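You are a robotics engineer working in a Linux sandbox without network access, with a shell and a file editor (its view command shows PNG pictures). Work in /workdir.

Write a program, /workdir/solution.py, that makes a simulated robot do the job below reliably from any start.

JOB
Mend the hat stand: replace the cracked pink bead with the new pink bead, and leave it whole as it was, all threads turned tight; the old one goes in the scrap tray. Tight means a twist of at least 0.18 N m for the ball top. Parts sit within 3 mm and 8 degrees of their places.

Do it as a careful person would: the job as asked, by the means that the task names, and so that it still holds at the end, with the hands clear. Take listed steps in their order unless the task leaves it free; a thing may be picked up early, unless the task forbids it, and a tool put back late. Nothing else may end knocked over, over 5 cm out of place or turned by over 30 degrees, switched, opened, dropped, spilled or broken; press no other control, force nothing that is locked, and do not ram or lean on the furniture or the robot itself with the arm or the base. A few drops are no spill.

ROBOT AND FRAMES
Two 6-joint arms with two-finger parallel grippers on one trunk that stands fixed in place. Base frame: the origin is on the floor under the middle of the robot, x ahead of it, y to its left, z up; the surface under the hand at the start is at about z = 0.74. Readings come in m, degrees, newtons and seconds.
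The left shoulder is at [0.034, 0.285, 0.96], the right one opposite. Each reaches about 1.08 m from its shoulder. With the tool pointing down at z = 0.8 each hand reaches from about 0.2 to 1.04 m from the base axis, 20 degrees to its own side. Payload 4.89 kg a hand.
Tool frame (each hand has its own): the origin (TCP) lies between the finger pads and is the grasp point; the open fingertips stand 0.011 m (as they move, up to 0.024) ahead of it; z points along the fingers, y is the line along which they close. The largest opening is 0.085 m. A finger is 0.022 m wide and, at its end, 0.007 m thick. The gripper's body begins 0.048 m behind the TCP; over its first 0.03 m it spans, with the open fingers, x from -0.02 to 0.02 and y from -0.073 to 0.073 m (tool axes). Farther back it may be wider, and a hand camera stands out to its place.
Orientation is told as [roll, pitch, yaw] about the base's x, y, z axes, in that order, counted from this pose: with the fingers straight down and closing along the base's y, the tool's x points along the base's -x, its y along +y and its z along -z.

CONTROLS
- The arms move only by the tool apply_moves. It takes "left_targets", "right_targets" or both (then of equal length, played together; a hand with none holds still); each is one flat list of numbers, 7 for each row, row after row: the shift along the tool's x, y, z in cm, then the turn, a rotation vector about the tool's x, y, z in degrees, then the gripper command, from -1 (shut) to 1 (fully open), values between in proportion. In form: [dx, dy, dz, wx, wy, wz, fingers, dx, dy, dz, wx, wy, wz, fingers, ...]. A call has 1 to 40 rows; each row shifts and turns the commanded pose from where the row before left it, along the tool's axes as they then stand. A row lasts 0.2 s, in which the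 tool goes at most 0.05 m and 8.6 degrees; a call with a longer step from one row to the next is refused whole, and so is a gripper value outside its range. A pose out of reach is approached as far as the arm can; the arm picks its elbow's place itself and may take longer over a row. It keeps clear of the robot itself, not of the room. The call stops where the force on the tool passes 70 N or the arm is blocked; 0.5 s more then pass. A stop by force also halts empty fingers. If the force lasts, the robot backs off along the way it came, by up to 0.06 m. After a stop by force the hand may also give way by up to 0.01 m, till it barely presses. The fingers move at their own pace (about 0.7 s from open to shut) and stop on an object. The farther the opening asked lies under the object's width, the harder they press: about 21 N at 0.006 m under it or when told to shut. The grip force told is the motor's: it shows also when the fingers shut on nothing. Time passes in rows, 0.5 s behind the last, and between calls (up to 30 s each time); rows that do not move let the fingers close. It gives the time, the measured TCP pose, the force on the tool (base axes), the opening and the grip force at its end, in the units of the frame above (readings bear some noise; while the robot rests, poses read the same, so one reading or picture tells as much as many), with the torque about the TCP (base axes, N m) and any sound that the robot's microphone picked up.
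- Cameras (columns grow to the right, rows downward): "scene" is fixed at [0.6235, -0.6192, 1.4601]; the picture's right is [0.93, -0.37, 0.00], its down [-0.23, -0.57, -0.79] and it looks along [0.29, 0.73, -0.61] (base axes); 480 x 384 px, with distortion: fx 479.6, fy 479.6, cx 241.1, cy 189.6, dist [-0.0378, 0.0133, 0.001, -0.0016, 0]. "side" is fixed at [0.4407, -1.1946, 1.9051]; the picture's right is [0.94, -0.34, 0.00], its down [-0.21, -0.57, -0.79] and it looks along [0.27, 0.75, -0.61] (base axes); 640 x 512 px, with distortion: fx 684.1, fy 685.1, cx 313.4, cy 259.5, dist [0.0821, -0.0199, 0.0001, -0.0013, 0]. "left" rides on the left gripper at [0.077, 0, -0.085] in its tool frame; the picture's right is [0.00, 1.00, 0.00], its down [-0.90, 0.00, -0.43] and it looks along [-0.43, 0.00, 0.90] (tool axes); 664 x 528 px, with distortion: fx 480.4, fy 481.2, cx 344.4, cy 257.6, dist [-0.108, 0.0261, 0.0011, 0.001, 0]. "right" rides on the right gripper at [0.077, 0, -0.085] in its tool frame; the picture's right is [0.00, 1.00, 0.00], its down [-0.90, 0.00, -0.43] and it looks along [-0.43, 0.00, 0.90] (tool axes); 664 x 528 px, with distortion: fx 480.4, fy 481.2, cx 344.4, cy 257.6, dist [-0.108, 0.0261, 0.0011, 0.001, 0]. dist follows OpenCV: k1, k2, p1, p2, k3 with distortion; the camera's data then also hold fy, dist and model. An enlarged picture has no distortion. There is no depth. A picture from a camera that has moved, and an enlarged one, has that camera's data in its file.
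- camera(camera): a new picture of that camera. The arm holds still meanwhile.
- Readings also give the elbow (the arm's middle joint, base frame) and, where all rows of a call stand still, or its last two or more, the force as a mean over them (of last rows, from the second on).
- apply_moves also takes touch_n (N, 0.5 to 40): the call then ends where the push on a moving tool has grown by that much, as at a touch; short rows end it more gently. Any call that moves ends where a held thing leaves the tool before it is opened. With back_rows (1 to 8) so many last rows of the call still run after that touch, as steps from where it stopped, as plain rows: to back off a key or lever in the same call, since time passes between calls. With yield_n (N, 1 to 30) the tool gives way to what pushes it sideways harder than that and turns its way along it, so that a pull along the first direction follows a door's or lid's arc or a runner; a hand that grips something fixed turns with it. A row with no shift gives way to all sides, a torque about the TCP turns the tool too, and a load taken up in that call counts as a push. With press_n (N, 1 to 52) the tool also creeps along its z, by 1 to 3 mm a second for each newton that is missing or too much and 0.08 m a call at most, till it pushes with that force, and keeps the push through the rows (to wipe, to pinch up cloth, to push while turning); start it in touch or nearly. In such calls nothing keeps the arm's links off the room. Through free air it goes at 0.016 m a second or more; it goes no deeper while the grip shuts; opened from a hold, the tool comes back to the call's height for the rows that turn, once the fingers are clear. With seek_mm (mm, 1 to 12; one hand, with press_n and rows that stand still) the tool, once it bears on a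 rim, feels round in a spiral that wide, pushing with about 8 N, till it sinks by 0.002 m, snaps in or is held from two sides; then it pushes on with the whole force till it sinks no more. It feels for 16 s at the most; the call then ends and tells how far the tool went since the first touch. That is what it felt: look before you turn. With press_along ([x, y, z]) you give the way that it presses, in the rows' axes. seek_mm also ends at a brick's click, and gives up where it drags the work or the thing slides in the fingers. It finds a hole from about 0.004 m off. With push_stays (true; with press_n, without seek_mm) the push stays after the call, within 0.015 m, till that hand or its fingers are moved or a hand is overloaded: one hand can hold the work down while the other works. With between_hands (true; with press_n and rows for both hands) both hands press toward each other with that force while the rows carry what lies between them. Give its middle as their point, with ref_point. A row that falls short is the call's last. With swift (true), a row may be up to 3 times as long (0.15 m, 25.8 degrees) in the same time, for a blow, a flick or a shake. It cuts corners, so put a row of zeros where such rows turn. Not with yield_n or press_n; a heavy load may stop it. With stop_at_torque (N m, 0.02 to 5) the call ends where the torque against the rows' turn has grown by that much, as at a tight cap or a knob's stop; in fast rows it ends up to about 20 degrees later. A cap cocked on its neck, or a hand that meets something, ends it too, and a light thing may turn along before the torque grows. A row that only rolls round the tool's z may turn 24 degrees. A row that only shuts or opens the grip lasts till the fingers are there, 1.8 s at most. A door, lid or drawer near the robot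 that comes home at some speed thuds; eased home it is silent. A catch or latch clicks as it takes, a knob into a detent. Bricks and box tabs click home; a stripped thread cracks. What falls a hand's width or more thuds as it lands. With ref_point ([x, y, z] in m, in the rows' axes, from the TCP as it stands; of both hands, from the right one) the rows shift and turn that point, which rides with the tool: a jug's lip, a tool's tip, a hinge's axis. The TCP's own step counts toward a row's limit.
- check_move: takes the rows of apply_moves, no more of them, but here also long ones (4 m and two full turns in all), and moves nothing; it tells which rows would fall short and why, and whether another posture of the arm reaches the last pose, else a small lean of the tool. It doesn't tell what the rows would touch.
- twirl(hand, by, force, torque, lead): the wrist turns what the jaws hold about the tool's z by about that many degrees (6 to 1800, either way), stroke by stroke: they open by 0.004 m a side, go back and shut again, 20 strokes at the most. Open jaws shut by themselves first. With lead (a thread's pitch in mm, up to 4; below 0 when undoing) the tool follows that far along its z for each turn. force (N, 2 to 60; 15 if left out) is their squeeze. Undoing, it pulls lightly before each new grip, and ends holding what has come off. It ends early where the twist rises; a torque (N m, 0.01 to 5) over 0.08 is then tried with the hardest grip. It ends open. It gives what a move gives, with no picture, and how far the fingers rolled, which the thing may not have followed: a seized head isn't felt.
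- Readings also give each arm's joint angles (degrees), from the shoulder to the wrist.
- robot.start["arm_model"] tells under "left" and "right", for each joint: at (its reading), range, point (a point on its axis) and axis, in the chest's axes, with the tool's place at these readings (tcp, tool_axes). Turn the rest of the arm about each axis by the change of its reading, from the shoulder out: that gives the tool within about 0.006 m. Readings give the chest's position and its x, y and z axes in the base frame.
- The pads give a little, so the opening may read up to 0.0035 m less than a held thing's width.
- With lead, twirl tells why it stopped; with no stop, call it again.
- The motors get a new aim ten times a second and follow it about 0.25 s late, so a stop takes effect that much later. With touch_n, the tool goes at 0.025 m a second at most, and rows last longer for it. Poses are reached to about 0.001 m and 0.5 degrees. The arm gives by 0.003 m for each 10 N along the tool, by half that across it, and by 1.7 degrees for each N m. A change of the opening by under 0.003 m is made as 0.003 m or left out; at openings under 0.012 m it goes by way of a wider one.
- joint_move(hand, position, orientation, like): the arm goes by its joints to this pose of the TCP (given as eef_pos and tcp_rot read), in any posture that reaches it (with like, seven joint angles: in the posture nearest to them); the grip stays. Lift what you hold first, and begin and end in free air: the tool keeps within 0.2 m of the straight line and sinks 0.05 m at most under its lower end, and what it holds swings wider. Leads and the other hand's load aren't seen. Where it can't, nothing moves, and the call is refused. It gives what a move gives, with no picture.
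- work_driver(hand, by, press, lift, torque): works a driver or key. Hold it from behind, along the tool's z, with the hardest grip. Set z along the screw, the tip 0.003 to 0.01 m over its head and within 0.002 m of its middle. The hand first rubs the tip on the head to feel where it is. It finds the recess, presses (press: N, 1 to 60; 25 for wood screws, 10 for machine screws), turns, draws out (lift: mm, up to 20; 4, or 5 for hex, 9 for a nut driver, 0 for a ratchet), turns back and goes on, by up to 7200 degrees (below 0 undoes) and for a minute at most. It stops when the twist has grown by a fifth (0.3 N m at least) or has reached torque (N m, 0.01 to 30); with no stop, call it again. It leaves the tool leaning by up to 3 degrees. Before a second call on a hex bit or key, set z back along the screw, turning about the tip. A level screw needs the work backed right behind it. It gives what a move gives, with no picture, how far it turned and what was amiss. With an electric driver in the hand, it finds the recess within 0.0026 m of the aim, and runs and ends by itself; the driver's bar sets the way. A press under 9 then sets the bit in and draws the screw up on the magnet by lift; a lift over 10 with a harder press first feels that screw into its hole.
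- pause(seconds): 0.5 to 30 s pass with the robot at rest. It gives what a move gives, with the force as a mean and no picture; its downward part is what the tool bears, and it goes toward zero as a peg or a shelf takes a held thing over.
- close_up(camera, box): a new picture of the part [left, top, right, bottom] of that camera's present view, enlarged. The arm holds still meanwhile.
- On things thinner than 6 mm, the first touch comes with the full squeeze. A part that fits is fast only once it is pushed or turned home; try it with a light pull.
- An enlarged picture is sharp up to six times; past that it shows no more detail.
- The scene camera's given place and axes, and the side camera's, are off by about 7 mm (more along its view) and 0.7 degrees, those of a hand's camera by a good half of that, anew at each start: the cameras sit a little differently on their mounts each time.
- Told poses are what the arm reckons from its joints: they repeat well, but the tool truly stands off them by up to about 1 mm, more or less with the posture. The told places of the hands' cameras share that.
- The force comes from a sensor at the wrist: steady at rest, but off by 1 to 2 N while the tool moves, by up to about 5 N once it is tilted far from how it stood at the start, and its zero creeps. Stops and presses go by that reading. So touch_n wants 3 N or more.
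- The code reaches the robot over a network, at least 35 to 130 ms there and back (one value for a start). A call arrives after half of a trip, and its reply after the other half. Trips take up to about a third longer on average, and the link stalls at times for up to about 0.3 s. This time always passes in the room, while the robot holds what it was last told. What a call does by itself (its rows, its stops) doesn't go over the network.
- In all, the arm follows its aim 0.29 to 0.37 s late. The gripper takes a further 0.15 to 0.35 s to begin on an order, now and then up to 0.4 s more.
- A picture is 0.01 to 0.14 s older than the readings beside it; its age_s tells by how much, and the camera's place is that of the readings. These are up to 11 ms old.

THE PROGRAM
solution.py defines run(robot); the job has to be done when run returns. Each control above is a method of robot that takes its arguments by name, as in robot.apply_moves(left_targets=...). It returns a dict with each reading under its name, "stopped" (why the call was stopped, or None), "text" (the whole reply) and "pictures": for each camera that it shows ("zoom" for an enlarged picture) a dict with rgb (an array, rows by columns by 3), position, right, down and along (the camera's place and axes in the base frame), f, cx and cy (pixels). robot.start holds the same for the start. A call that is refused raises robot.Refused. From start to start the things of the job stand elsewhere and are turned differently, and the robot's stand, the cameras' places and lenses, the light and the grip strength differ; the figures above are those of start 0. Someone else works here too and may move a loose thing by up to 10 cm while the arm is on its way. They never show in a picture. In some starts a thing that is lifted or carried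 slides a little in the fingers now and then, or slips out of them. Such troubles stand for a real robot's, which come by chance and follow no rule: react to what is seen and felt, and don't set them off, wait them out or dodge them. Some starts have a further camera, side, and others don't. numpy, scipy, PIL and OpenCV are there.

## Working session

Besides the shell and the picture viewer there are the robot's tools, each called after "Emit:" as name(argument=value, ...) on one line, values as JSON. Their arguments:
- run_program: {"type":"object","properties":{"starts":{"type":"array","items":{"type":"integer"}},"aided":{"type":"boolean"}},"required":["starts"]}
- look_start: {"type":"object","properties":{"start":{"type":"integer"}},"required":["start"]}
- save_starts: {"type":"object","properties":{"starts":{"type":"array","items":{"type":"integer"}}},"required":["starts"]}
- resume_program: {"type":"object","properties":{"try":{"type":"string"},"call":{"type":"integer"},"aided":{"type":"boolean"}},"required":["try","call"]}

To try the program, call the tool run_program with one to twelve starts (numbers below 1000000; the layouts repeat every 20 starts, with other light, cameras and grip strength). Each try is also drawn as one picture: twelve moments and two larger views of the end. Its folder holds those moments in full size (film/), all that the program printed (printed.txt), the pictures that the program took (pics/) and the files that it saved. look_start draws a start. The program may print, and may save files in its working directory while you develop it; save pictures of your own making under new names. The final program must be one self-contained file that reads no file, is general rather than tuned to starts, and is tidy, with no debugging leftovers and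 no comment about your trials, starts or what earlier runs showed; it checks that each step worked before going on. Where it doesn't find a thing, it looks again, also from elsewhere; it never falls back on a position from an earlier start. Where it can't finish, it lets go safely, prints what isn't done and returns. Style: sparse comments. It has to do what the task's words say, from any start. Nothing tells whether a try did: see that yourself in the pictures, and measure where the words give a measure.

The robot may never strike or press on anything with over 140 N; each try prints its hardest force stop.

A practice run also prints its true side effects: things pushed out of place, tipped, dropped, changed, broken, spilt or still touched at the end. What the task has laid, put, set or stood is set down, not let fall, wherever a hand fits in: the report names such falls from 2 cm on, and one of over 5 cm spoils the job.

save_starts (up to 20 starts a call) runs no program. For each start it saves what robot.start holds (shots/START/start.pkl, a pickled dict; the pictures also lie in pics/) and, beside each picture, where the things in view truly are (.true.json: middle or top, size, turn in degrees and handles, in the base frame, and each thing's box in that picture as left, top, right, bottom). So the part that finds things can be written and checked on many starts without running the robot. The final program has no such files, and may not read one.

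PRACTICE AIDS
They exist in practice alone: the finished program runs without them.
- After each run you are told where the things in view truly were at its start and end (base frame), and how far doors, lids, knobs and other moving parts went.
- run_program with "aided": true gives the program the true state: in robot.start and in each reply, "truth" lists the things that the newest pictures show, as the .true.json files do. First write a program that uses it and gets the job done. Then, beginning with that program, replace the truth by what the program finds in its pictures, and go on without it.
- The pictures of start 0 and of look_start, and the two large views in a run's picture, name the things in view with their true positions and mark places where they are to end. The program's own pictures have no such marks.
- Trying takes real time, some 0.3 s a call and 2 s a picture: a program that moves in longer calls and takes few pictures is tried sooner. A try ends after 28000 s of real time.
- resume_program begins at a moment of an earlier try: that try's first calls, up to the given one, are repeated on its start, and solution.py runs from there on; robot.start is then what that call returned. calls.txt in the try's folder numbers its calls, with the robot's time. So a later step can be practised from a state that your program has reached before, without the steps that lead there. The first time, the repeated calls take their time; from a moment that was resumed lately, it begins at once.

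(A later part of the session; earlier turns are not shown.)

View /workdir/my/a.png

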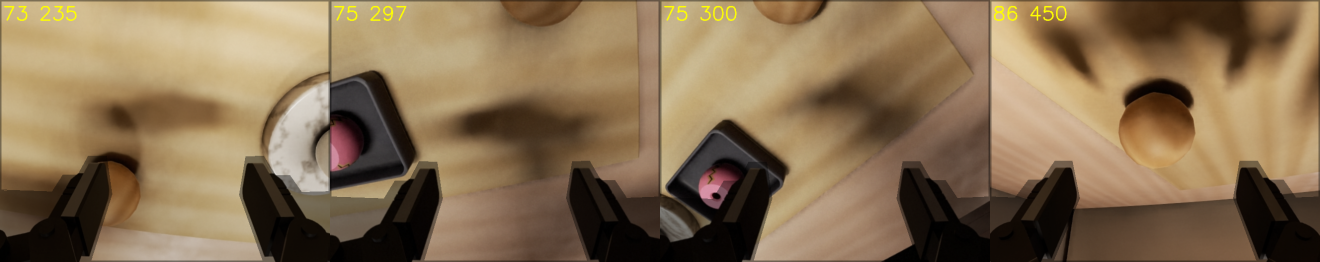

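```bash
cd /workdir && ls && ls dev && wc -l dev/a_core.py dev/b_find.py dev/c_hand.py dev/d_job.py && cat dev/build.sh && cat dev/a_core.py
```

```text
dev
dev_bak1
dev_bak2
my
pics
runs
shots
solution.py
start0
a_core.py
b_find.py
build.sh
c_hand.py
d_job.py
data.py
e_dbg.py
ed.py
f_drop.py
fake.py
lib0.py
lib1.py
mont.py
old
p1.py
p2.py
p3.py
p4.py
p5.py
p6.py
pics.py
show.sh
sol.py
t1.py
t10.py
t11.py
t12.py
t13.py
t2.py
t3.py
t4.py
t5.py
t6.py
t7.py
t8.py
t9.py
t_ba.py
t_board.py
t_close.py
t_col.py
t_f2.py
t_f3.py
t_fing.py
t_pink.py
t_prof.py
t_shape.py
t_shape2.py
t_surv.py
t_told.py
t_told2.py
v0.py
x1.py
  227 dev/a_core.py
  446 dev/b_find.py
  252 dev/c_hand.py
  625 dev/d_job.py
 1550 total
#!/bin/bash
# build.sh [extra dev files]: dev/sol.py is the clean program; solution.py = clean + extras
cd /workdir; cat dev/a_core.py dev/b_find.py dev/c_hand.py dev/d_job.py > dev/sol.py
cat dev/sol.py "$@" > solution.py; python -c "import ast;ast.parse(open('solution.py').read())"; wc -l dev/sol.py
"""Mend the hat stand: swap its cracked pink bead for the new one and screw the ball top tight again."""
import itertools
from typing import NamedTuple

import cv2
import numpy as np
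from scipy.ndimage import gaussian_filter1d
from scipy.spatial.distance import cdist
from scipy.spatial.transform import Rotation

UP = np.array([0.0, 0.0, 1.0])
TOOL_DOWN = np.diag([-1.0, 1.0, -1.0])

# Turned shapes as rings of (height, radius) about their middle, in metres.
BEAD = np.array([(0.018 * h, np.sqrt(0.02305 ** 2 - (0.0169 * h) ** 2)) for h in np.linspace(-1, 1, 13)])
BALL = np.array([(h, np.sqrt(0.0275 ** 2 - h ** 2)) for h in 0.0275 * np.sin(np.linspace(-1.197, 1.197, 41))])
ROD = np.array([(-0.15, 0.004), (-0.001, 0.004), (0.0, 0.003)])
FOOT_RADIUS, FOOT_HEIGHT, ROD_HEIGHT = 0.057, 0.018, 0.172
TRAY_HALF, TRAY_HEIGHT, TRAY_FLOOR = np.array([0.0535, 0.0435]), 0.025, 0.004
BOARD_THICKNESS = 0.009
THREAD_LEAD, THREAD_LENGTH = 0.00125, 0.008
TIGHT = 0.25
CARRY_HEIGHT = 0.02
MOST_SETBACKS, MOST_SECONDS = 20, 3000

# The stretch of table that is searched, at about the height of the work board.
TABLE_MIDDLE, TABLE_REACH = np.array([0.74, 0.0, 0.749]), (0.33, 0.7)

YAWS, PITCHES = np.arange(-170, 171, 10), np.arange(-35, 56, 5)
STILL = [0.0] * 6


class Setback(Exception):
    """A step went wrong; a fresh look and another try may mend it."""


def norm(v):
    return np.linalg.norm(v, axis=-1)


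def unit(v):
    return v / np.maximum(norm(v), 1e-12)[..., None]


def wrap(angle):
    return (angle + 180) % 360 - 180


def heading(angle):
    return np.array([np.cos(np.radians(angle)), np.sin(np.radians(angle)), 0.0])


def bearing(v):
    return np.degrees(np.arctan2(v[..., 1], v[..., 0]))


def dot(a, b):
    return (a * b).sum(-1)


def degrees_of(cosine):
    return np.degrees(np.arccos(np.clip(cosine, -1, 1)))


def orient(yaw, pitch=0.0, roll=0.0):
    angles = np.stack(np.broadcast_arrays(roll, pitch, yaw), -1)
    return Rotation.from_euler("xyz", angles, degrees=True).as_matrix() @ TOOL_DOWN


def spin(vector):
    return Rotation.from_rotvec(vector).as_matrix()


def circle(axis, count):
    """Unit vectors all round an axis, or round each of many axes."""
    first = unit(np.cross(axis, [0.13, 0.99, 0.05]))[..., None, :]
    angles = np.linspace(0, 2 * np.pi, count, endpoint=False)[:, None]
    return np.cos(angles) * first + np.sin(angles) * np.cross(axis[..., None, :], first)


def sample(image, uv):
    flat = np.asarray(uv, np.float32).reshape(-1, 2)
    padded = np.resize(flat, (len(flat) // 1024 + 1, 1024, 2))
    values = cv2.remap(image, padded, None, cv2.INTER_LINEAR, borderMode=cv2.BORDER_REPLICATE)
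    return values.reshape(-1, *image.shape[2:])[:len(flat)].reshape(np.shape(uv)[:-1] + image.shape[2:])


class View:
    """A picture with its camera's place, and a mask of what the robot's own hand hides.

    A hand's camera is calibrated on the fingers, so what error it has left is a lean about the tcp.
    """

    def __init__(self, picture, eye=None, axes=None, tcp=None):
        self.tcp = tcp
        self.rgb = cv2.GaussianBlur(picture["rgb"].astype(np.float32), (0, 0), 0.6)
        self.eye = np.array(picture["position"] if eye is None else eye, float)
        self.axes = np.array([picture[k] for k in ("right", "down", "along")] if axes is None else axes, float)
        self.focal = np.array([picture["f"], picture.get("fy", picture["f"])])
        self.middle = np.array([picture["cx"], picture["cy"]])
        self.dist = np.array(picture.get("dist", np.zeros(5)), float)
        self.open = np.zeros(self.rgb.shape[:2], np.float32)
        self.open[3:-3, 3:-3] = 1
        self.tone = np.log(self.rgb + 10)
        self.red, self.blue = (self.tone[..., k] - self.tone[..., 1] for k in (0, 2))

    def colour(self, name):
        """How well each pixel fits a colour, from 0 to 1."""
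        red, blue = self.red, self.blue
        excess = {"pink": np.minimum(red + blue - 0.14, red - 0.1), "teal": -red - 0.08,
                  "yellow": -blue - 1.5 * red - 0.25,
                  "wood": np.minimum(np.minimum(red - blue - 0.2, 0.2 - red - blue), 2.2 * red + blue + 0.3),
                  "grey": np.minimum(np.minimum(blue + 0.24, 0.3 - np.abs(red)),
                                     0.5 * (np.median(self.tone[..., 1]) - 0.1 - self.tone[..., 1]))}[name]
        return np.clip(excess / 0.08, 0, 1) * self.open

    def project(self, points):
        q = (points - self.eye) @ self.axes.T
        x, y = (np.clip(q[..., k] / np.maximum(q[..., 2], 1e-3), -1.5, 1.5) for k in (0, 1))
        k1, k2, p1, p2, _ = self.dist
        r2 = x * x + y * y
        gain = 1 + k1 * r2 + k2 * r2 * r2
        u = x * gain + 2 * p1 * x * y + p2 * (r2 + 2 * x * x)
        v = y * gain + p1 * (r2 + 2 * y * y) + 2 * p2 * x * y
        return np.stack([u, v], -1) * self.focal + self.middle

    def ray(self, uv):
        flat = ((np.asarray(uv, float) - self.middle) / self.focal).reshape(-1, 1, 2)
        xy = cv2.undistortPoints(flat, np.eye(3), self.dist).reshape(np.shape(uv))
        return unit(np.concatenate([xy, np.ones_like(xy[..., :1])], -1) @ self.axes)

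    def shows(self, points):
        return sample(self.open, self.project(points)) > 0.5

    def hide(self, points):
        hull = cv2.convexHull(np.round(self.project(points)).astype(np.int32))
        cv2.fillConvexPoly(self.open, hull, 0)


def find_edges(image, uv, outward, span, rising=False):
    """The strongest edge across each contour point, and its contrast."""
    steps = np.arange(-span - 2, span + 2.01, 0.5)
    line = uv[:, None] + outward[:, None] * steps[:, None]
    aside = outward[:, None, ::-1] * [1, -1]
    profile = sum(sample(image, line + k * aside) for k in (-1.2, 0, 1.2)) / 3
    slope = gaussian_filter1d(profile, 2.0, axis=1, order=1, mode="nearest")
    power = slope.sum(-1) if rising else norm(slope)
    level = norm(gaussian_filter1d(profile, 3.0, axis=1, mode="nearest")) + 40
    best = 4 + np.argmax((power / level * (1 - 0.5 * (steps / (span + 2)) ** 2))[:, 4:-4], axis=1)
    index = np.arange(len(uv))
    before, peak, after = (power[index, best + k] for k in (-1, 0, 1))
    shift = np.clip(0.5 * (before - after) / np.minimum(before - 2 * peak + after, -1e-9), -1, 1)
    return uv + outward * (steps[best] + 0.5 * shift)[:, None], peak / level[index, best]


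def fit(views, contour, place, turn, leeway, spans, rising=False, near=1.0):
    """Shift and turn a model until its contour lies on the pictures' edges.

    contour(view, place, turn) gives points and the normals of their planes of sight; leeway is
    the doubt in the first place and turn. Returns place, turn and the share of the contour found.
    """
    moved, prior, share = np.zeros(6), np.diag(1 / np.square(leeway)), 0.0
    for span in spans:
        rows, gaps, contrasts = [], [], []
        for view in views:
            points, normals = contour(view, place, turn)
            seen = view.shows(points)
            if seen.sum() < 8:
                continue
            points, normals = points[seen], normals[seen]
            uv = view.project(points)
            edges, contrast = find_edges(view.rgb, uv, unit(view.project(points + 1e-4 * normals) - uv), span, rising)
            scale = view.focal[0] / norm(points - view.eye)
            rows.append(np.c_[normals, np.cross(points - place, normals)] * scale[:, None])
            gaps.append((view.ray(edges) * normals).sum(1) * view.focal[0])
            contrasts.append(contrast)
        if not rows:
            return place, turn, 0.0
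        rows, gaps, contrasts = (np.concatenate(a) for a in (rows, gaps, contrasts))
        step = np.zeros(6)
        for width in np.geomspace(span, max(span / 5, 0.6), 8):
            weights = np.clip(contrasts / 0.01, 0, 1) / (1 + ((gaps - rows @ step) / width) ** 2) ** 2 / width ** 2
            step = np.linalg.solve(rows.T * weights @ rows + prior, rows.T @ (weights * gaps) - prior @ moved)
        share = np.mean((np.abs(gaps - rows @ step) < near) & (contrasts > 0.004))
        place, turn, moved = place + step[:3], spin(step[3:]) @ turn, moved + step
    return place, turn, share


def silhouette(view, shape, centre, axis, count=64):
    """Outline of a convex turned shape, given as rings (height, radius)."""
    far, sight = norm(centre - view.eye), unit(centre - view.eye)
    normals = across = circle(sight, count)
    for _ in range(3):
        along = normals @ axis
        radial = normals - np.outer(along, axis)
        extent = np.outer(along, shape[:, 0]) + np.outer(norm(radial), shape[:, 1])
        sine = np.minimum(extent.max(1, keepdims=True) / far, 0.9)
        normals = np.sqrt(1 - sine ** 2) * across - sine * sight
    rings = shape[extent.argmax(1)]
    return centre + rings[:, :1] * axis + rings[:, 1:] * unit(radial), normals


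def lines(view, points, tangents):
    return points, unit(np.cross(tangents, points - view.eye))


def rim(view, centre, axis, radius, count):
    spokes = circle(axis, count)
    return lines(view, centre + radius * spokes, np.cross(axis, spokes))


def join(parts):
    return tuple(np.concatenate(a) for a in zip(*parts))


def finger_edges(view, place, turn, width):
    """Straight edges of the two open finger pads."""
    ends = [((-11.1, 0, 2), (-11.1, 0, -20), 12), ((-5, 0, 11.4), (6, 0, 11.4), 10),
            ((9.5, 1, 9.7), (9.5, 5, 9.7), 8), ((11, 6.3, 6), (11, 6.3, 2), 5)]
    parts = []
    for side, (first, last, count) in itertools.product((1, -1), ends):
        local = (np.linspace(first, last, count) / 1000 + [0, width / 2, 0]) * [1, side, 1]
        points = place + local @ turn.T
        normals = lines(view, points, points[-1] - points[0])[1]
        inside = place + turn @ [0, side * (width / 2 + 0.003), -0.005]
        parts.append((points, normals * np.sign(normals @ (view.eye - inside))[:, None]))
    return join(parts)
```

```bash
cd /workdir && cat dev/b_find.py
```

```text
def frame(axis):
    first = circle(axis, 1)[0]
    return np.c_[first, np.cross(axis, first), axis]


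def unhidden(view, contour, balls):
    """The part of a contour that none of these balls (x, y, z, radius) stands in front of."""
    points, normals = contour
    sight, seen = unit(points - view.eye), np.ones(len(points), bool)
    for ball in balls:
        seen &= (norm(np.cross(sight, ball[:3] - view.eye)) > ball[3] + 0.001) | (
            sight @ (ball[:3] - view.eye) > norm(points - view.eye))
    return points[seen], normals[seen]


def grid(middle, reach, step=0.0025):
    x, y = (np.arange(-r, r + step / 2, step) for r in np.broadcast_to(reach, 2))
    return middle + np.stack(np.meshgrid(x, y, [0.0], indexing="ij"), -1).reshape(-1, 3)


def balls_at(points, radius):
    points = np.reshape(points, (-1, 3))
    return np.c_[points, np.full(len(points), radius)]


def peaks(places, scores, least, count=3):
    found = []
    while len(found) < count and len(scores) and scores.max() > least:
        found.append(places[scores.argmax()])
        scores = np.where(norm(places - found[-1]) > 0.015, scores, 0)
    return found


def pixels(view, place, length):
    return max(4, round(length * view.focal[0] / norm(place - view.eye)))


def spans_for(view, place, doubt=0.003):
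    first = pixels(view, place, doubt)
    return first, max(3, first // 2), 3, 2


class Sighting(NamedTuple):
    share: float
    place: np.ndarray
    axis: np.ndarray


def best_of(sightings):
    return max(sightings, key=lambda sighting: sighting.share, default=None)


class Thing:
    """Something on the table; while it is lost, its place is the last that was known, if any."""
    place, axis, lost = None, UP, True


class Part(Thing):
    """A bead or the ball top. The seat is where its middle should lie in the tool's frame."""

    def __init__(self, name, colour, shape):
        self.name, self.colour, self.shape = name, colour, shape
        self.half, self.radius = shape[:, 0].max(), shape[:, 1].max()
        self.opening = 2 * self.radius + 0.014
        self.seat = np.array([-0.001, 0, 0.008]) if shape is BEAD else np.zeros(3)
        self.axis_known, self.fell, self.mistaken = True, False, []

    def balls(self):
        return balls_at(self.place, self.radius)

    def tilt(self, axis):
        return degrees_of(np.abs(axis[..., 2]) if self.shape is BEAD else axis[..., 2])

    @property
    def upright(self):
        return self.axis_known and self.tilt(self.axis) < 10

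    def slip(self):
        """A ball that fell may lie any way up; a bead that fell has to be set down anew, wherever it landed."""
        self.lost, self.axis, self.mistaken = True, UP, []
        self.axis_known = self.fell = self.shape is BEAD

    def rest_height(self, axis):
        return self.half if min(self.tilt(axis), self.tilt(-axis)) < 15 else self.radius

    def contour(self, view, place, axis):
        parts = [silhouette(view, self.shape, place, axis)]
        if self.shape is BEAD:
            for end in (axis, -axis):
                face, spokes = place + self.half * end, circle(end, 32)
                points, normals = rim(view, face, end, BEAD[0, 1], 32)
                facing = unit(view.eye - face) @ end
                seen = (facing > 0) | (dot(unit(view.eye - points), spokes + end) > 0.2)
                parts.append((points[seen], normals[seen]))
                if facing > 0.4:
                    parts.append(rim(view, face, end, 0.0058, 16))
        return join(parts)

    def likeness(self, view, places):
        """How much each place looks like this part's middle, by colour and by a round outline."""
        scores, some = np.zeros(len(places)), np.flatnonzero(view.shows(places))
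        spokes, colour = circle(unit(places[some] - view.eye), 20) * self.radius, view.colour(self.colour)
        inside = np.maximum(*(sample(colour, view.project(places[some, None] + k * spokes[:, ::2]))
                              for k in (0.6, 0.83))).mean(1)
        some, spokes, inside = some[inside > 0.3], spokes[inside > 0.3], inside[inside > 0.3]
        if not len(some):
            return scores
        middle, edge = view.project(places[some, None]), view.project(places[some, None] + spokes)
        blur = 0.05 * np.median(norm(edge - middle))
        gx, gy = (cv2.Sobel(cv2.GaussianBlur(view.tone, (0, 0), 0.5 * blur), -1, *d) * blur for d in ((1, 0), (0, 1)))
        tensor = np.stack([dot(gx, gx) - dot(gy, gy), 2 * dot(gx, gy), dot(gx, gx) + dot(gy, gy)], -1)
        along, across, total = np.moveaxis(sample(cv2.GaussianBlur(tensor, (0, 0), blur), edge), -1, 0)
        x, y = np.moveaxis(unit(edge - middle), -1, 0)
        roundness = ((x * x - y * y) * along + 2 * x * y * across) / (total + 0.05) * sample(view.open, edge)
        scores[some] = roundness.mean(1) * np.minimum(inside / 0.6, 1)
        return scores

    def measure(self, views, place, axis, tilt=1e-4, cover=()):
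        def contour(view, place, turn):
            return unhidden(view, self.contour(view, place, turn[:, 2]), cover)

        leeway = [0.005] * 3 + [tilt if self.shape is BEAD else 1e-4] * 3
        place, turn, share = fit(views, contour, place, frame(axis), leeway, spans_for(views[0], place))
        return Sighting(share, place, turn[:, 2])

    def stands_out(self, view, found, cover):
        """Whether the hue changes to the part's own all round its outline, as it does not at a shadow's edge."""
        points, normals = unhidden(view, silhouette(view, self.shape, found.place, found.axis, 32), cover)
        inner, outer = (view.project(points + k * normals)[view.shows(points)] for k in (-0.003, 0.003))
        if len(inner) < 18:
            return False
        hue = np.dstack([view.red, view.blue])
        steps = (norm(sample(hue, inner) - sample(hue, outer)) > 0.15) & (sample(view.colour(self.colour), inner) > 0.3)
        return self.shape is BALL or steps.mean() > 0.72

    def match(self, view, guess, cover):
        """Fit the part from ever more first guesses until one does well: upright, then lying."""
        axis = self.axis if self.shape is BALL else UP
        rounds = [[(guess + aside, axis, 1e-4) for aside in radius * circle(UP, count)]
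                  for radius, count in ((0, 1), (0.0025, 6), (0.005, 8))]
        if self.shape is BEAD:
            higher = guess + 0.005 * (view.eye - guess) / (view.eye - guess)[2]
            rounds += [[(higher, unit(heading(a) + slope * UP), 0.3) for a in range(0, last, 30)]
                       for slope, last in ((0, 180), (0.55, 360), (0.25, 360), (1.8, 360))]
        best = Sighting(0.0, guess, axis)
        for starts in rounds:
            if best.share < 0.8:
                fits = [self.measure([view], *start, cover) for start in starts]
                best = best_of([best] + [found for found in fits if found.share > max(best.share, 0.62) and abs(
                    found.place[2] - guess[2]) < 0.015 and self.stands_out(view, found, cover)])
        return best

    def find(self, view, layers, cover=()):
        """The part, standing or lying, if its middle is at a place in one of these layers."""
        best = Sighting(0.0, None, UP)
        for places in layers:
            for guess in peaks(places, self.likeness(view, places), 0.35 if self.shape is BEAD else 0.55):
                best = best_of([best, self.match(view, guess, cover)])
                if best.share > 0.78:
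                    return best
        return best if best.share else None


def find_hole(view, middle):
    """The direction of the ball's threaded hole, if this view shows it."""
    sight = unit(view.eye - middle)
    ways = np.concatenate([np.cos(a) * sight + np.sin(a) * circle(sight, int(1 + 200 * np.sin(a)))
                           for a in np.radians(np.arange(0, 69, 1.5))])
    mouths, spokes = middle + BALL[-1, 0] * ways[:, None], circle(ways, 10)
    light = view.tone.mean(2)
    inner, outer = (view.project(mouths + r * spokes) for r in (0.0028, 0.0056))
    depth = np.sort(sample(light, outer) - sample(light, inner), axis=1)[:, 1] * sample(view.open, outer).min(1)
    if depth.max() < 0.45:
        return None
    return unit(ways[(depth > 0.6 * depth.max()) & (ways @ ways[depth.argmax()] > 0.98)].sum(0))


class Stand(Thing):
    """The foot and its rod, with the parts on it from the bottom up; lift is how far the ball is unscrewed."""
    name = "hat stand"

    def __init__(self, stack):
        self.stack, self.lift = stack, 0.0

    @property
    def tip(self):
        return self.place + UP * ROD_HEIGHT

    def height(self, part):
        """The height of a part's middle, where it is on the rod or would come to be."""
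        below = self.stack.index(part) if part in self.stack else len(self.stack)
        if part.shape is BALL:
            return FOOT_HEIGHT + 8 * BEAD[-1, 0] + part.half + self.lift
        return FOOT_HEIGHT + (2 * below + 1) * part.half

    def seat(self, part):
        return self.place + UP * self.height(part)

    def balls(self, skip=()):
        rings = [self.place + UP * FOOT_HEIGHT / 2 + r * circle(UP, count) for r, count in ((0.048, 24), (0.03, 12))]
        rod = np.linspace(self.place + UP * 0.09, self.tip - UP * 0.003, 12)
        return np.concatenate([balls_at(np.concatenate(rings), FOOT_HEIGHT / 2), balls_at(rod, 0.005),
                               *(balls_at(self.seat(part), part.radius) for part in self.stack if part not in skip)])

    def contour(self, view, foot, _):
        balls = [balls_at(foot + UP * self.height(part), part.radius)[0] for part in self.stack]
        contours = [rim(view, foot + UP * (FOOT_HEIGHT - 0.0015), UP, FOOT_RADIUS, 32)]
        if self.stack[-1].shape is BEAD:
            contours.append(silhouette(view, ROD, foot + UP * ROD_HEIGHT, UP, 32))
        contours = [unhidden(view, contour, balls) for contour in contours]
        for k, part in enumerate(self.stack):
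            contours.append(unhidden(view, part.contour(view, balls[k][:3], UP), balls[k + 1:]))
        return join(contours)

    def find(self, view, middle, reach, rise):
        places, top = grid(middle, reach), UP * self.height(self.stack[-1])
        scores = sum(part.likeness(view, places + UP * self.height(part)) for part in self.stack if part.colour)
        sightings = []
        for foot in peaks(places, scores, 0.3) + [middle] * (not self.lost):
            for doubt in (0.006, 0.002):
                foot, _, share = fit([view], self.contour, np.r_[foot[:2], middle[2]], np.eye(3),
                                     [0.004, 0.004, rise] + [1e-4] * 3, spans_for(view, foot + top, doubt), near=1.6)
            if share > 0.58 and view.shows(foot + top):
                sightings.append(Sighting(share, self.pinpoint(view, foot), UP))
        return best_of(sightings)

    def pinpoint(self, view, foot):
        """Beads sit loosely, so a near view goes by the rod's flat end; the foot's rim tells the camera's lean."""
        tip = foot + UP * ROD_HEIGHT
        if self.stack[-1].shape is BALL or norm(tip - view.eye) > 0.18 or not view.shows(tip):
            return foot
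        beads = [np.r_[foot + UP * self.height(part), part.radius] for part in self.stack]

        def contour(view, place, turn):
            end, axis = place + turn @ (tip - view.tcp), turn[:, 2]
            edge = rim(view, end - axis * (ROD_HEIGHT - FOOT_HEIGHT + 0.0015), axis, FOOT_RADIUS, 48)
            return join([rim(view, end, axis, ROD[-1, 1], 32), unhidden(view, edge, beads)])

        place, turn, share = fit([view], contour, view.tcp, np.eye(3), [0.002, 0.002, 0.0002, 0.01, 0.01, 1e-4],
                                 (5, 3, 2, 2))
        return foot + (place - view.tcp) @ turn * [1, 1, 0] if share > 0.65 else foot


class Tray(Thing):
    """The scrap tray: the middle of its underside, and the way its long side runs."""
    name = "scrap tray"

    @property
    def turn(self):
        return np.c_[self.axis, np.cross(UP, self.axis), UP]

    @staticmethod
    def sides(place, turn, count, corner):
        for k, sign in itertools.product((0, 1), (1, -1)):
            run = np.linspace(-1, 1, count)[:, None] * (TRAY_HALF[1 - k] - corner) * turn[:, 1 - k]
            yield place + sign * TRAY_HALF[k] * turn[:, k] + run, turn[:, 1 - k], sign * turn[:, k]

    def balls(self):
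        return np.concatenate([balls_at(points + UP * (TRAY_HEIGHT - 0.003) - 0.001 * facing, 0.003)
                               for points, _, facing in self.sides(self.place, self.turn, 14, 0.002)])

    def holds(self, places):
        return np.all(np.abs((places - self.place) @ self.turn)[..., :2] < TRAY_HALF - 0.005, axis=-1)

    def contour(self, view, place, turn):
        parts = []
        for points, run, facing in self.sides(place, turn, 12, 0.008):
            if (view.eye - points[0]) @ facing < 0:
                points = points + UP * TRAY_HEIGHT
            normals = lines(view, points, run)[1]
            parts.append((points, normals * np.sign(normals @ facing)[:, None]))
        return join(parts)

    def match(self, view, guess, yaw):
        """The place near the guess where all four sides are best seen as dark against a lighter ground."""
        points, normals = self.contour(view, guess, spin(UP * np.radians(yaw)))
        shifts = grid(np.zeros(3), 0.024, 0.0015)
        inner, outer = (sample(view.tone[..., 1], view.project(points + k * normals + shifts[:, None]))
                        for k in (-0.0015, 0.002))
        sides = np.tanh(np.maximum(outer - inner, 0) / 0.4).reshape(len(shifts), 4, -1).mean(2)
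        scores = 0.75 * sides.mean(1) + 0.25 * sides.min(1)
        return Sighting(scores.max(), guess + shifts[scores.argmax()], heading(yaw))

    def find(self, view, middle, reach):
        step, size = 0.002, 2 * TRAY_HALF
        places = grid(middle + UP * TRAY_HEIGHT / 2, reach, step)
        rows = len(np.unique(places[:, 0]))
        grey = (sample(view.colour("grey"), view.project(places)) > 0.5).reshape(rows, -1).astype(np.uint8)
        grey = cv2.morphologyEx(grey, cv2.MORPH_OPEN, np.ones((2, 2), np.uint8))
        for outline in cv2.findContours(grey, cv2.RETR_EXTERNAL, cv2.CHAIN_APPROX_SIMPLE)[0]:
            corners = cv2.boxPoints(cv2.minAreaRect(outline))[:, ::-1] * step
            sides = np.diff(corners[:3], axis=0)
            if np.any(np.abs(np.sort(norm(sides))[::-1] - size - 0.015) > 0.03):
                continue
            guess = np.r_[places[0, :2] + corners.mean(0), middle[2]]
            found = best_of(self.match(view, guess, bearing(sides[0]) + quarter + angle)
                            for quarter, angle in itertools.product((0, 90), range(-12, 13, 3)))
            points = self.contour(view, found.place, spin(UP * np.radians(bearing(found.axis))))[0]
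            if found.share > 0.6 and view.shows(points).mean() > 0.85:
                return found
        return None


class Bench:
    """What is known of the things on the table."""

    def __init__(self):
        self.cracked, self.new = Part("cracked pink bead", "pink", BEAD), Part("new pink bead", "pink", BEAD)
        self.teal, self.ball = Part("teal bead", "teal", BEAD), Part("ball top", "wood", BALL)
        self.stand = Stand([Part("white bead", None, BEAD), Part("yellow bead", "yellow", BEAD),
                            self.cracked, self.teal, self.ball])
        self.tray, self.loose = Tray(), [self.new]
        self.level, self.level_known = TABLE_MIDDLE[2], False
        self.spots = None

    @property
    def things(self):
        return [self.stand, self.tray, *self.loose]

    @property
    def known(self):
        return [thing for thing in self.things if not thing.lost]

    @property
    def missing(self):
        return [thing for thing in self.things if thing.lost]

    @property
    def scrapped(self):
        return self.cracked in self.known and self.tray in self.known and self.tray.holds(self.cracked.place)

    def where(self, part):
        return self.stand.seat(part) if part in self.stand.stack else part.place

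    def take(self, part):
        (self.loose if part in self.loose else self.stand.stack).remove(part)

    def lose(self, thing):
        if thing in self.loose:
            thing.mistaken = thing.mistaken[-1:] + [thing.place]
        thing.lost = True
        return Setback(f"the {thing.name} is not where it was")

    def room(self, balls, skip=()):
        """For each set of balls, the least gap to the things on the table and to what stands behind them."""
        if self.stand.place is None:
            return np.ones(len(balls))
        others = np.concatenate([self.stand.balls(skip)] + [thing.balls() for thing in self.known
                                                            if thing not in (self.stand, *skip)])
        gaps = (cdist(balls[..., :3].reshape(-1, 3), others[:, :3]) - others[:, 3]).min(1).reshape(len(balls), -1)
        behind = self.stand.place[0] + 0.2 + 0.3 * (balls[..., 2] - self.level) - balls[..., 0]
        return (np.minimum(gaps, behind) - balls[..., 3]).min(1)

    def find(self, view, thing):
        """Look for a thing round its place or, if it is lost, all over the table."""
        middle, reach = (TABLE_MIDDLE, TABLE_REACH) if thing.lost else (thing.place, 0.115)
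        middle = np.r_[middle[:2], self.level]
        if thing is self.stand:
            return thing.find(view, middle, reach, 0.0002 if self.level_known else 0.008)
        if self.stand.lost:
            return None
        if thing is self.tray:
            return thing.find(view, middle, np.add(reach, 0.08))
        places = grid(middle + UP * thing.half, reach)
        others = [np.r_[self.where(other), other.radius] for other in self.stand.stack + self.known
                  if isinstance(other, Part) and other is not thing]
        for other in [other[:3] for other in others] + thing.mistaken * thing.lost:
            places = places[norm(np.cross(unit(places - view.eye), other - view.eye)) > 0.023]
        support = FOOT_HEIGHT * (norm((places - self.stand.place)[:, :2]) < FOOT_RADIUS)
        layers = [places + np.outer(support, UP), places - UP * BOARD_THICKNESS]
        if not self.tray.lost:
            layers[0][self.tray.holds(places), 2] += TRAY_FLOOR
            layers.append(places[norm(places - self.tray.place) < 0.08] + UP * TRAY_HEIGHT)
        return thing.find(view, layers, others)

    def put(self, thing, found):
        if thing is self.tray and thing.place is not None:
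            for part in self.loose:
                if not part.lost and thing.holds(part.place):
                    part.place = part.place + (found.place - thing.place) * [1, 1, 0]
        if thing is self.ball and norm(found.place - thing.place) > 0.008:
            thing.axis_known = False
        thing.place, thing.axis, thing.lost = found.place, found.axis, False
        if thing is self.stand and not self.level_known:
            self.level = found.place[2]

    def notice(self, view, wanted=None):
        """Follow things that were moved and measure the wanted one anew. True if that one was seen."""
        seen = False
        for thing in self.known:
            found = self.find(view, thing)
            if found and (thing is wanted or found.share > 0.78 and norm((found.place - thing.place)[:2]) > 0.012):
                self.put(thing, found)
                seen |= thing is wanted
        hole = find_hole(view, self.ball.place) if seen and wanted is self.ball else None
        if hole is not None:
            self.ball.axis, self.ball.axis_known = -hole, True
        return seen

    def seek(self, view):
        """Look for the missing things; a part that slipped may also have stayed on the rod."""
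        for thing in self.missing:
            if thing in self.loose and not self.stand.lost and self.on_rod(view, thing):
                self.loose.remove(thing)
                self.stand.stack.append(thing)
                thing.axis, thing.axis_known = UP, True
                continue
            found = self.find(view, thing)
            if found:
                self.put(thing, found)

    def on_rod(self, view, part):
        seat = self.stand.seat(part)
        if part.shape is BALL and len(self.stand.stack) < 4:
            return False
        found = part.find(view, [grid(seat, 0.01)])
        return found is not None and norm(found.place - seat) < 0.012

    def map_board(self, views):
        """Note the places on the work board, each with its distance from the board's edge and from clutter."""
        step = 0.005
        places = grid(self.stand.place, (0.2, 0.5), step)
        bare = np.zeros(len(places), bool)
        for view in views:
            hue = sample(cv2.GaussianBlur(view.red + 0.6 * view.blue, (0, 0), 2), view.project(places))
            shown = view.shows(places)
            around = shown & (np.abs(norm(places - self.stand.place) - 0.135) < 0.065)
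            if around.sum() > 100:
                bare |= shown & (hue < np.median(hue[around]) + 0.03)
        bare = cv2.medianBlur(bare.reshape(len(np.unique(places[:, 0])), -1).astype(np.uint8), 3)
        margin = step * cv2.distanceTransform(np.pad(bare, 1), cv2.DIST_L2, 3)[1:-1, 1:-1]
        self.spots = np.c_[places[:, :2], margin.ravel()]

    def free_spot(self, part, hands):
        """A place on the board where a part can wait: clear of the rest, near the stand, in reach of these hands."""
        places = self.spots[:, :2]
        away = places - self.stand.place[:2]
        merit = 4 * np.minimum(self.spots[:, 2] - 0.045, 0) - 0.1 * norm(away) - 0.15 * np.abs(away[:, 0] + 0.03)
        for thing in self.known:
            if thing is not part:
                merit += 2 * np.minimum(norm(places - thing.place[:2]) - (0.11 if thing in self.loose else 0.14), 0)
        for hand in hands:
            merit += 3 * np.minimum((0.92 if part.shape is BEAD else 0.84) - norm(places - hand.shoulder[:2]), 0)
        return np.r_[places[merit.argmax()], self.level]
```

```bash
cd /workdir && cat dev/c_hand.py
```

```text
class Pose(NamedTuple):
    """A tool pose, or an array of them. The yaw is not wrapped, since the wrist has end stops."""
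    place: np.ndarray
    yaw: float
    pitch: float

    @property
    def turn(self):
        return orient(self.yaw, self.pitch)

    def shifted(self, by):
        return self._replace(place=self.place + by)

    def back(self, length):
        return self.shifted(-length * self.turn[..., 2])

    def at(self, index):
        return Pose(*(field[index] for field in self))


def aimed(point, offset, yaw, pitch):
    """The pose that brings an offset in the tool's frame to a point."""
    return Pose(point - orient(yaw, pitch) @ offset, yaw, pitch)


def between(start, end, step):
    count = max(norm(end.place - start.place) / step, np.hypot(end.yaw - start.yaw, end.pitch - start.pitch) / 7.5)
    return Pose(*(np.linspace(a, b, int(count) + 2) for a, b in zip(start, end)))


def fingertip(width):
    return 0.057 * np.sqrt(1 - (width / 0.114 - 0.1045) ** 2) - 0.0327


def gripper_balls(width):
    """The gripper and its camera as balls (x, y, z, radius) in the tool's frame."""
    pad, tip = width / 2, fingertip(width)
    finger = np.array([(x, pad + 0.0035, tip - 0.004, 0.004) for x in (-0.007, 0, 0.007)] + [
        (-0.005, pad + 0.007, tip - 0.015, 0.007), (0.005, pad + 0.007, tip - 0.015, 0.007),
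        (0, pad + 0.011, tip - 0.032, 0.013), (0, pad + 0.014, -0.048, 0.02), (0, 0.03, -0.07, 0.022)])
    body = [(0, 0, -0.07, 0.022), (0, 0, -0.1, 0.04), (0, 0, -0.135, 0.045), (0, 0, -0.18, 0.045),
            (0, 0, -0.24, 0.07), (0.077, 0, -0.095, 0.03), (-0.055, 0, -0.105, 0.025)]
    return np.concatenate([finger, finger * [1, -1, 1, 1], body])


class Hand:
    """One arm with its gripper, its camera and the part it holds."""

    def __init__(self, robot, side, readings):
        self.robot, self.side, self.readings = robot, side, readings
        self.sign = 1 if side == "left" else -1
        self.shoulder = np.add(readings["chest position"], readings["arm_model"][side]["point"][0])
        self.rest = Pose(np.array([0.52, 0.33 * self.sign, 1.18]), -25.0 * self.sign, -22.0)
        self.opening, self.load, self.seat, self.load_axis = 0.085, None, None, None
        self.idle_force, self.idle_torque = 0.0, 0.0
        picture = readings["pictures"][side]
        self.camera_axes = np.array([picture[k] for k in ("right", "down", "along")]) @ self.turn
        self.camera_eye = (picture["position"] - self.reading("eef_pos")) @ self.turn

    def reading(self, name):
        return np.array(self.readings[f"{self.side}_{name}"], float)

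    @property
    def turn(self):
        roll, pitch, yaw = self.reading("tcp_rot")
        return orient(yaw, pitch, roll)

    @property
    def pose(self):
        _, pitch, yaw = self.reading("tcp_rot")
        pose = Pose(self.reading("eef_pos"), yaw, pitch)
        guess = bearing(self.arm(pose)[0]) + self.sign * self.reading("joint angles")[6]
        return pose._replace(yaw=guess + wrap(yaw - guess))

    @property
    def held(self):
        return self.reading("eef_pos") + self.turn @ self.seat

    @property
    def push(self):
        return self.reading("force")[2] - self.idle_force

    @property
    def torque(self):
        return abs(self.reading("torque")[2] - self.idle_torque)

    def tare(self):
        self.idle_force, self.idle_torque = self.reading("force")[2], self.reading("torque")[2]

    def arm(self, pose):
        """The way the arm points, the axis of its wrist's second joint, and that joint's place."""
        along = pose.turn[..., 2]
        wrist = pose.place - 0.242 * along - self.shoulder
        angle = np.radians(bearing(wrist)) + self.sign * np.arcsin(0.134 / np.maximum(norm(wrist[..., :2]), 0.134))
        ahead = np.stack([np.cos(angle), np.sin(angle), 0 * angle], -1)
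        link = unit(np.cross(along, np.cross(UP, ahead)))
        return ahead, link, wrist - 0.1 * link

    def azimuth(self, point):
        return bearing(self.arm(Pose(point, 0.0, 0.0))[0])

    def slack(self, pose):
        """How much farther the arm could stretch; negative where it cannot take the pose."""
        ahead, link, joint = self.arm(pose)
        roll = np.degrees(np.arctan2(-dot(pose.turn[..., 1], link), -dot(pose.turn[..., 0], link)))
        rough = pose.yaw - bearing(ahead)
        stretch = np.hypot(dot(joint, ahead), joint[..., 2])
        return np.where((np.abs(rough + wrap(roll - rough)) < 172) & (stretch > 0.25), 0.808 - stretch, -1)

    def balls(self, poses, opening=None):
        """Gripper, wrist and forearm as balls for an array of poses: as they are, or empty at this opening."""
        local = gripper_balls(opening or max(self.opening, self.reading("width")))
        if self.load and not opening:
            local = np.concatenate([local, balls_at(self.seat, self.load.radius)])
        ahead, _, joint = self.arm(poses)
        forearm = joint + 0.134 * self.sign * np.cross(UP, ahead)
        links = self.shoulder + np.stack([joint, (joint + forearm) / 2, forearm, 0.87 * forearm, 0.74 * forearm], 1)
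        middles = np.concatenate([poses.place[:, None] + local[:, :3] @ poses.turn.swapaxes(1, 2), links], 1)
        return np.dstack([middles, np.tile(np.r_[local[:, 3], [0.055] * 5], (len(middles), 1))])

    def call(self, name, **arguments):
        reply = getattr(self.robot, name)(**arguments)
        self.readings.update(reply)
        if self.load and not self.gripping():
            raise Setback(f"the {self.load.name} slipped out of the fingers")
        return reply["stopped"]

    def gripping(self):
        return self.reading("width") > self.opening + 0.003

    def pause(self, seconds=0.5):
        self.call("pause", seconds=seconds)

    def send(self, rows, **stops):
        """Play rows of shifts and turns. True if one of the stops asked for ended them."""
        fingers = float(np.clip(self.opening / 0.0425 - 1, -1, 1))
        for first in range(0, len(rows), 40):
            targets = [float(x) for row in rows[first:first + 40] for x in (*row, fingers)]
            stopped = self.call("apply_moves", **{f"{self.side}_targets": targets}, **stops)
            if stopped and stops and ("as much as was asked" in stopped or "torque grew" in stopped):
                return True
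            if stopped:
                raise Setback(f"the {self.side} arm stopped: {stopped}")
        return False

    def rows(self, route, step):
        rows, place, turn = [], self.reading("eef_pos"), self.turn
        for start, end in zip([self.pose, *route], route):
            path = between(start, end, step)
            for next_place, next_turn in zip(path.place[1:], path.turn[1:]):
                rows.append([*((next_place - place) @ turn * 100),
                             *Rotation.from_matrix(turn.T @ next_turn).as_rotvec(degrees=True)])
                place, turn = next_place, next_turn
            rows.append(STILL)
        return rows

    def move(self, *route, step=0.035, **stops):
        return self.send(self.rows(route, step), **stops)

    def settle(self, goal, within=0.0003):
        for _ in range(4):
            pose = self.pose
            if norm(pose.place - goal.place) < within and np.hypot(pose.yaw - goal.yaw, pose.pitch - goal.pitch) < 1:
                return
            self.move(goal, step=0.01)
        if norm(self.pose.place - goal.place) > 0.002:
            raise Setback(f"the {self.side} hand does not get to its place")

    def nudge(self, shift):
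        self.send([[*(shift @ self.turn * 100), 0, 0, 0]] + [STILL] * 3)

    def bear(self, force):
        """Press down on what is gripped with this force."""
        for _ in range(4):
            if abs(force - self.push) < 1.5:
                break
            self.nudge(UP * np.clip(0.00045 * (self.push - force), -0.004, 0.004))

    def twist(self, angle, rate, rise=0.0, pivot=np.zeros(3), **stops):
        """Turn about the upright line through a point in the tool's frame."""
        count = max(1, int(np.ceil(abs(angle) / rate)))
        axis = UP @ self.turn if abs(self.pose.pitch) > 2 else -UP
        turn = axis * angle / count
        shift = pivot - spin(np.radians(turn)) @ pivot + axis * rise / count
        return self.send([[*(100 * shift), *turn]] * count + [STILL], **stops)

    def set_opening(self, opening):
        if abs(opening - self.opening) > 0.001:
            self.opening = opening
            self.send([STILL])

    def close_on(self, part):
        self.set_opening(2 * part.radius - 0.014)
        if abs(self.reading("width") - 2 * part.radius + 0.0015) > 0.004:
            raise Setback(f"the fingers did not close well on the {part.name}")

    def hold(self, part, found):
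        self.load = part
        self.seat, self.load_axis = (found.place - self.reading("eef_pos")) @ self.turn, found.axis @ self.turn

    def let_go(self):
        part, self.load = self.load, None
        part.place, part.axis, part.lost, part.fell = self.held, self.turn @ self.load_axis, False, False
        self.set_opening(part.opening)

    def picture(self):
        self.pause()
        return self.robot.camera(camera=self.side)["pictures"][self.side]

    def calibrate(self, pictures):
        """Find how the camera truly sits on the gripper, from the open fingers in its pictures."""
        mean = dict(pictures[0], rgb=np.mean([picture["rgb"] for picture in pictures], 0))
        place, turn, share = fit([View(mean, self.camera_eye, self.camera_axes)],
                                 lambda *args: finger_edges(*args, self.reading("width")), np.zeros(3), np.eye(3),
                                 [0.003] * 3 + [0.004] * 3, (35, 14, 6, 3), rising=True)
        if share > 0.7:
            self.camera_eye, self.camera_axes = (self.camera_eye - place) @ turn, self.camera_axes @ turn
        return share > 0.7

    def view(self, picture):
        tcp = self.reading("eef_pos")
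        return View(picture, tcp + self.turn @ self.camera_eye, self.camera_axes @ self.turn.T, tcp)

    def look(self):
        """A fresh view; it also tells how the held part sits in the fingers."""
        view = self.view(self.picture())
        if self.load:
            found = self.spot(view, self.load, self.held, self.turn @ self.load_axis)
            if found:
                self.hold(self.load, found)
        return self.masked(view)

    def spot(self, view, part, place, axis):
        """Measure a part that is between the fingers."""
        best = part.measure([view], place, axis, 0.08)
        if best.share < 0.75:
            slides = itertools.product(np.arange(-0.008, 0.009, 0.004), [0], np.arange(-0.004, 0.013, 0.004))
            best = best_of([best] + [part.measure([view], place + self.turn @ slide, axis, 0.15) for slide in slides])
        return best if best.share > 0.55 else None

    def masked(self, view):
        pad, tip = self.reading("width") / 2, fingertip(self.reading("width"))
        boxes = [((-0.012, 0.012), (pad - 0.001, pad + 0.008), (-0.03, tip + 0.001)),
                 ((-0.01, 0.01), (pad, pad + 0.016), (-0.04, tip - 0.012)),
                 ((-0.02, 0.02), (pad + 0.003, 0.08), (-0.06, tip - 0.035))]
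        for side, box in itertools.product((1, -1), boxes):
            view.hide(self.reading("eef_pos") + (np.array(list(itertools.product(*box))) * [1, side, 1]) @ self.turn.T)
        if self.load:
            view.hide(self.held + 1.08 * self.load.radius * circle(unit(self.held - view.eye), 24))
        return view
```

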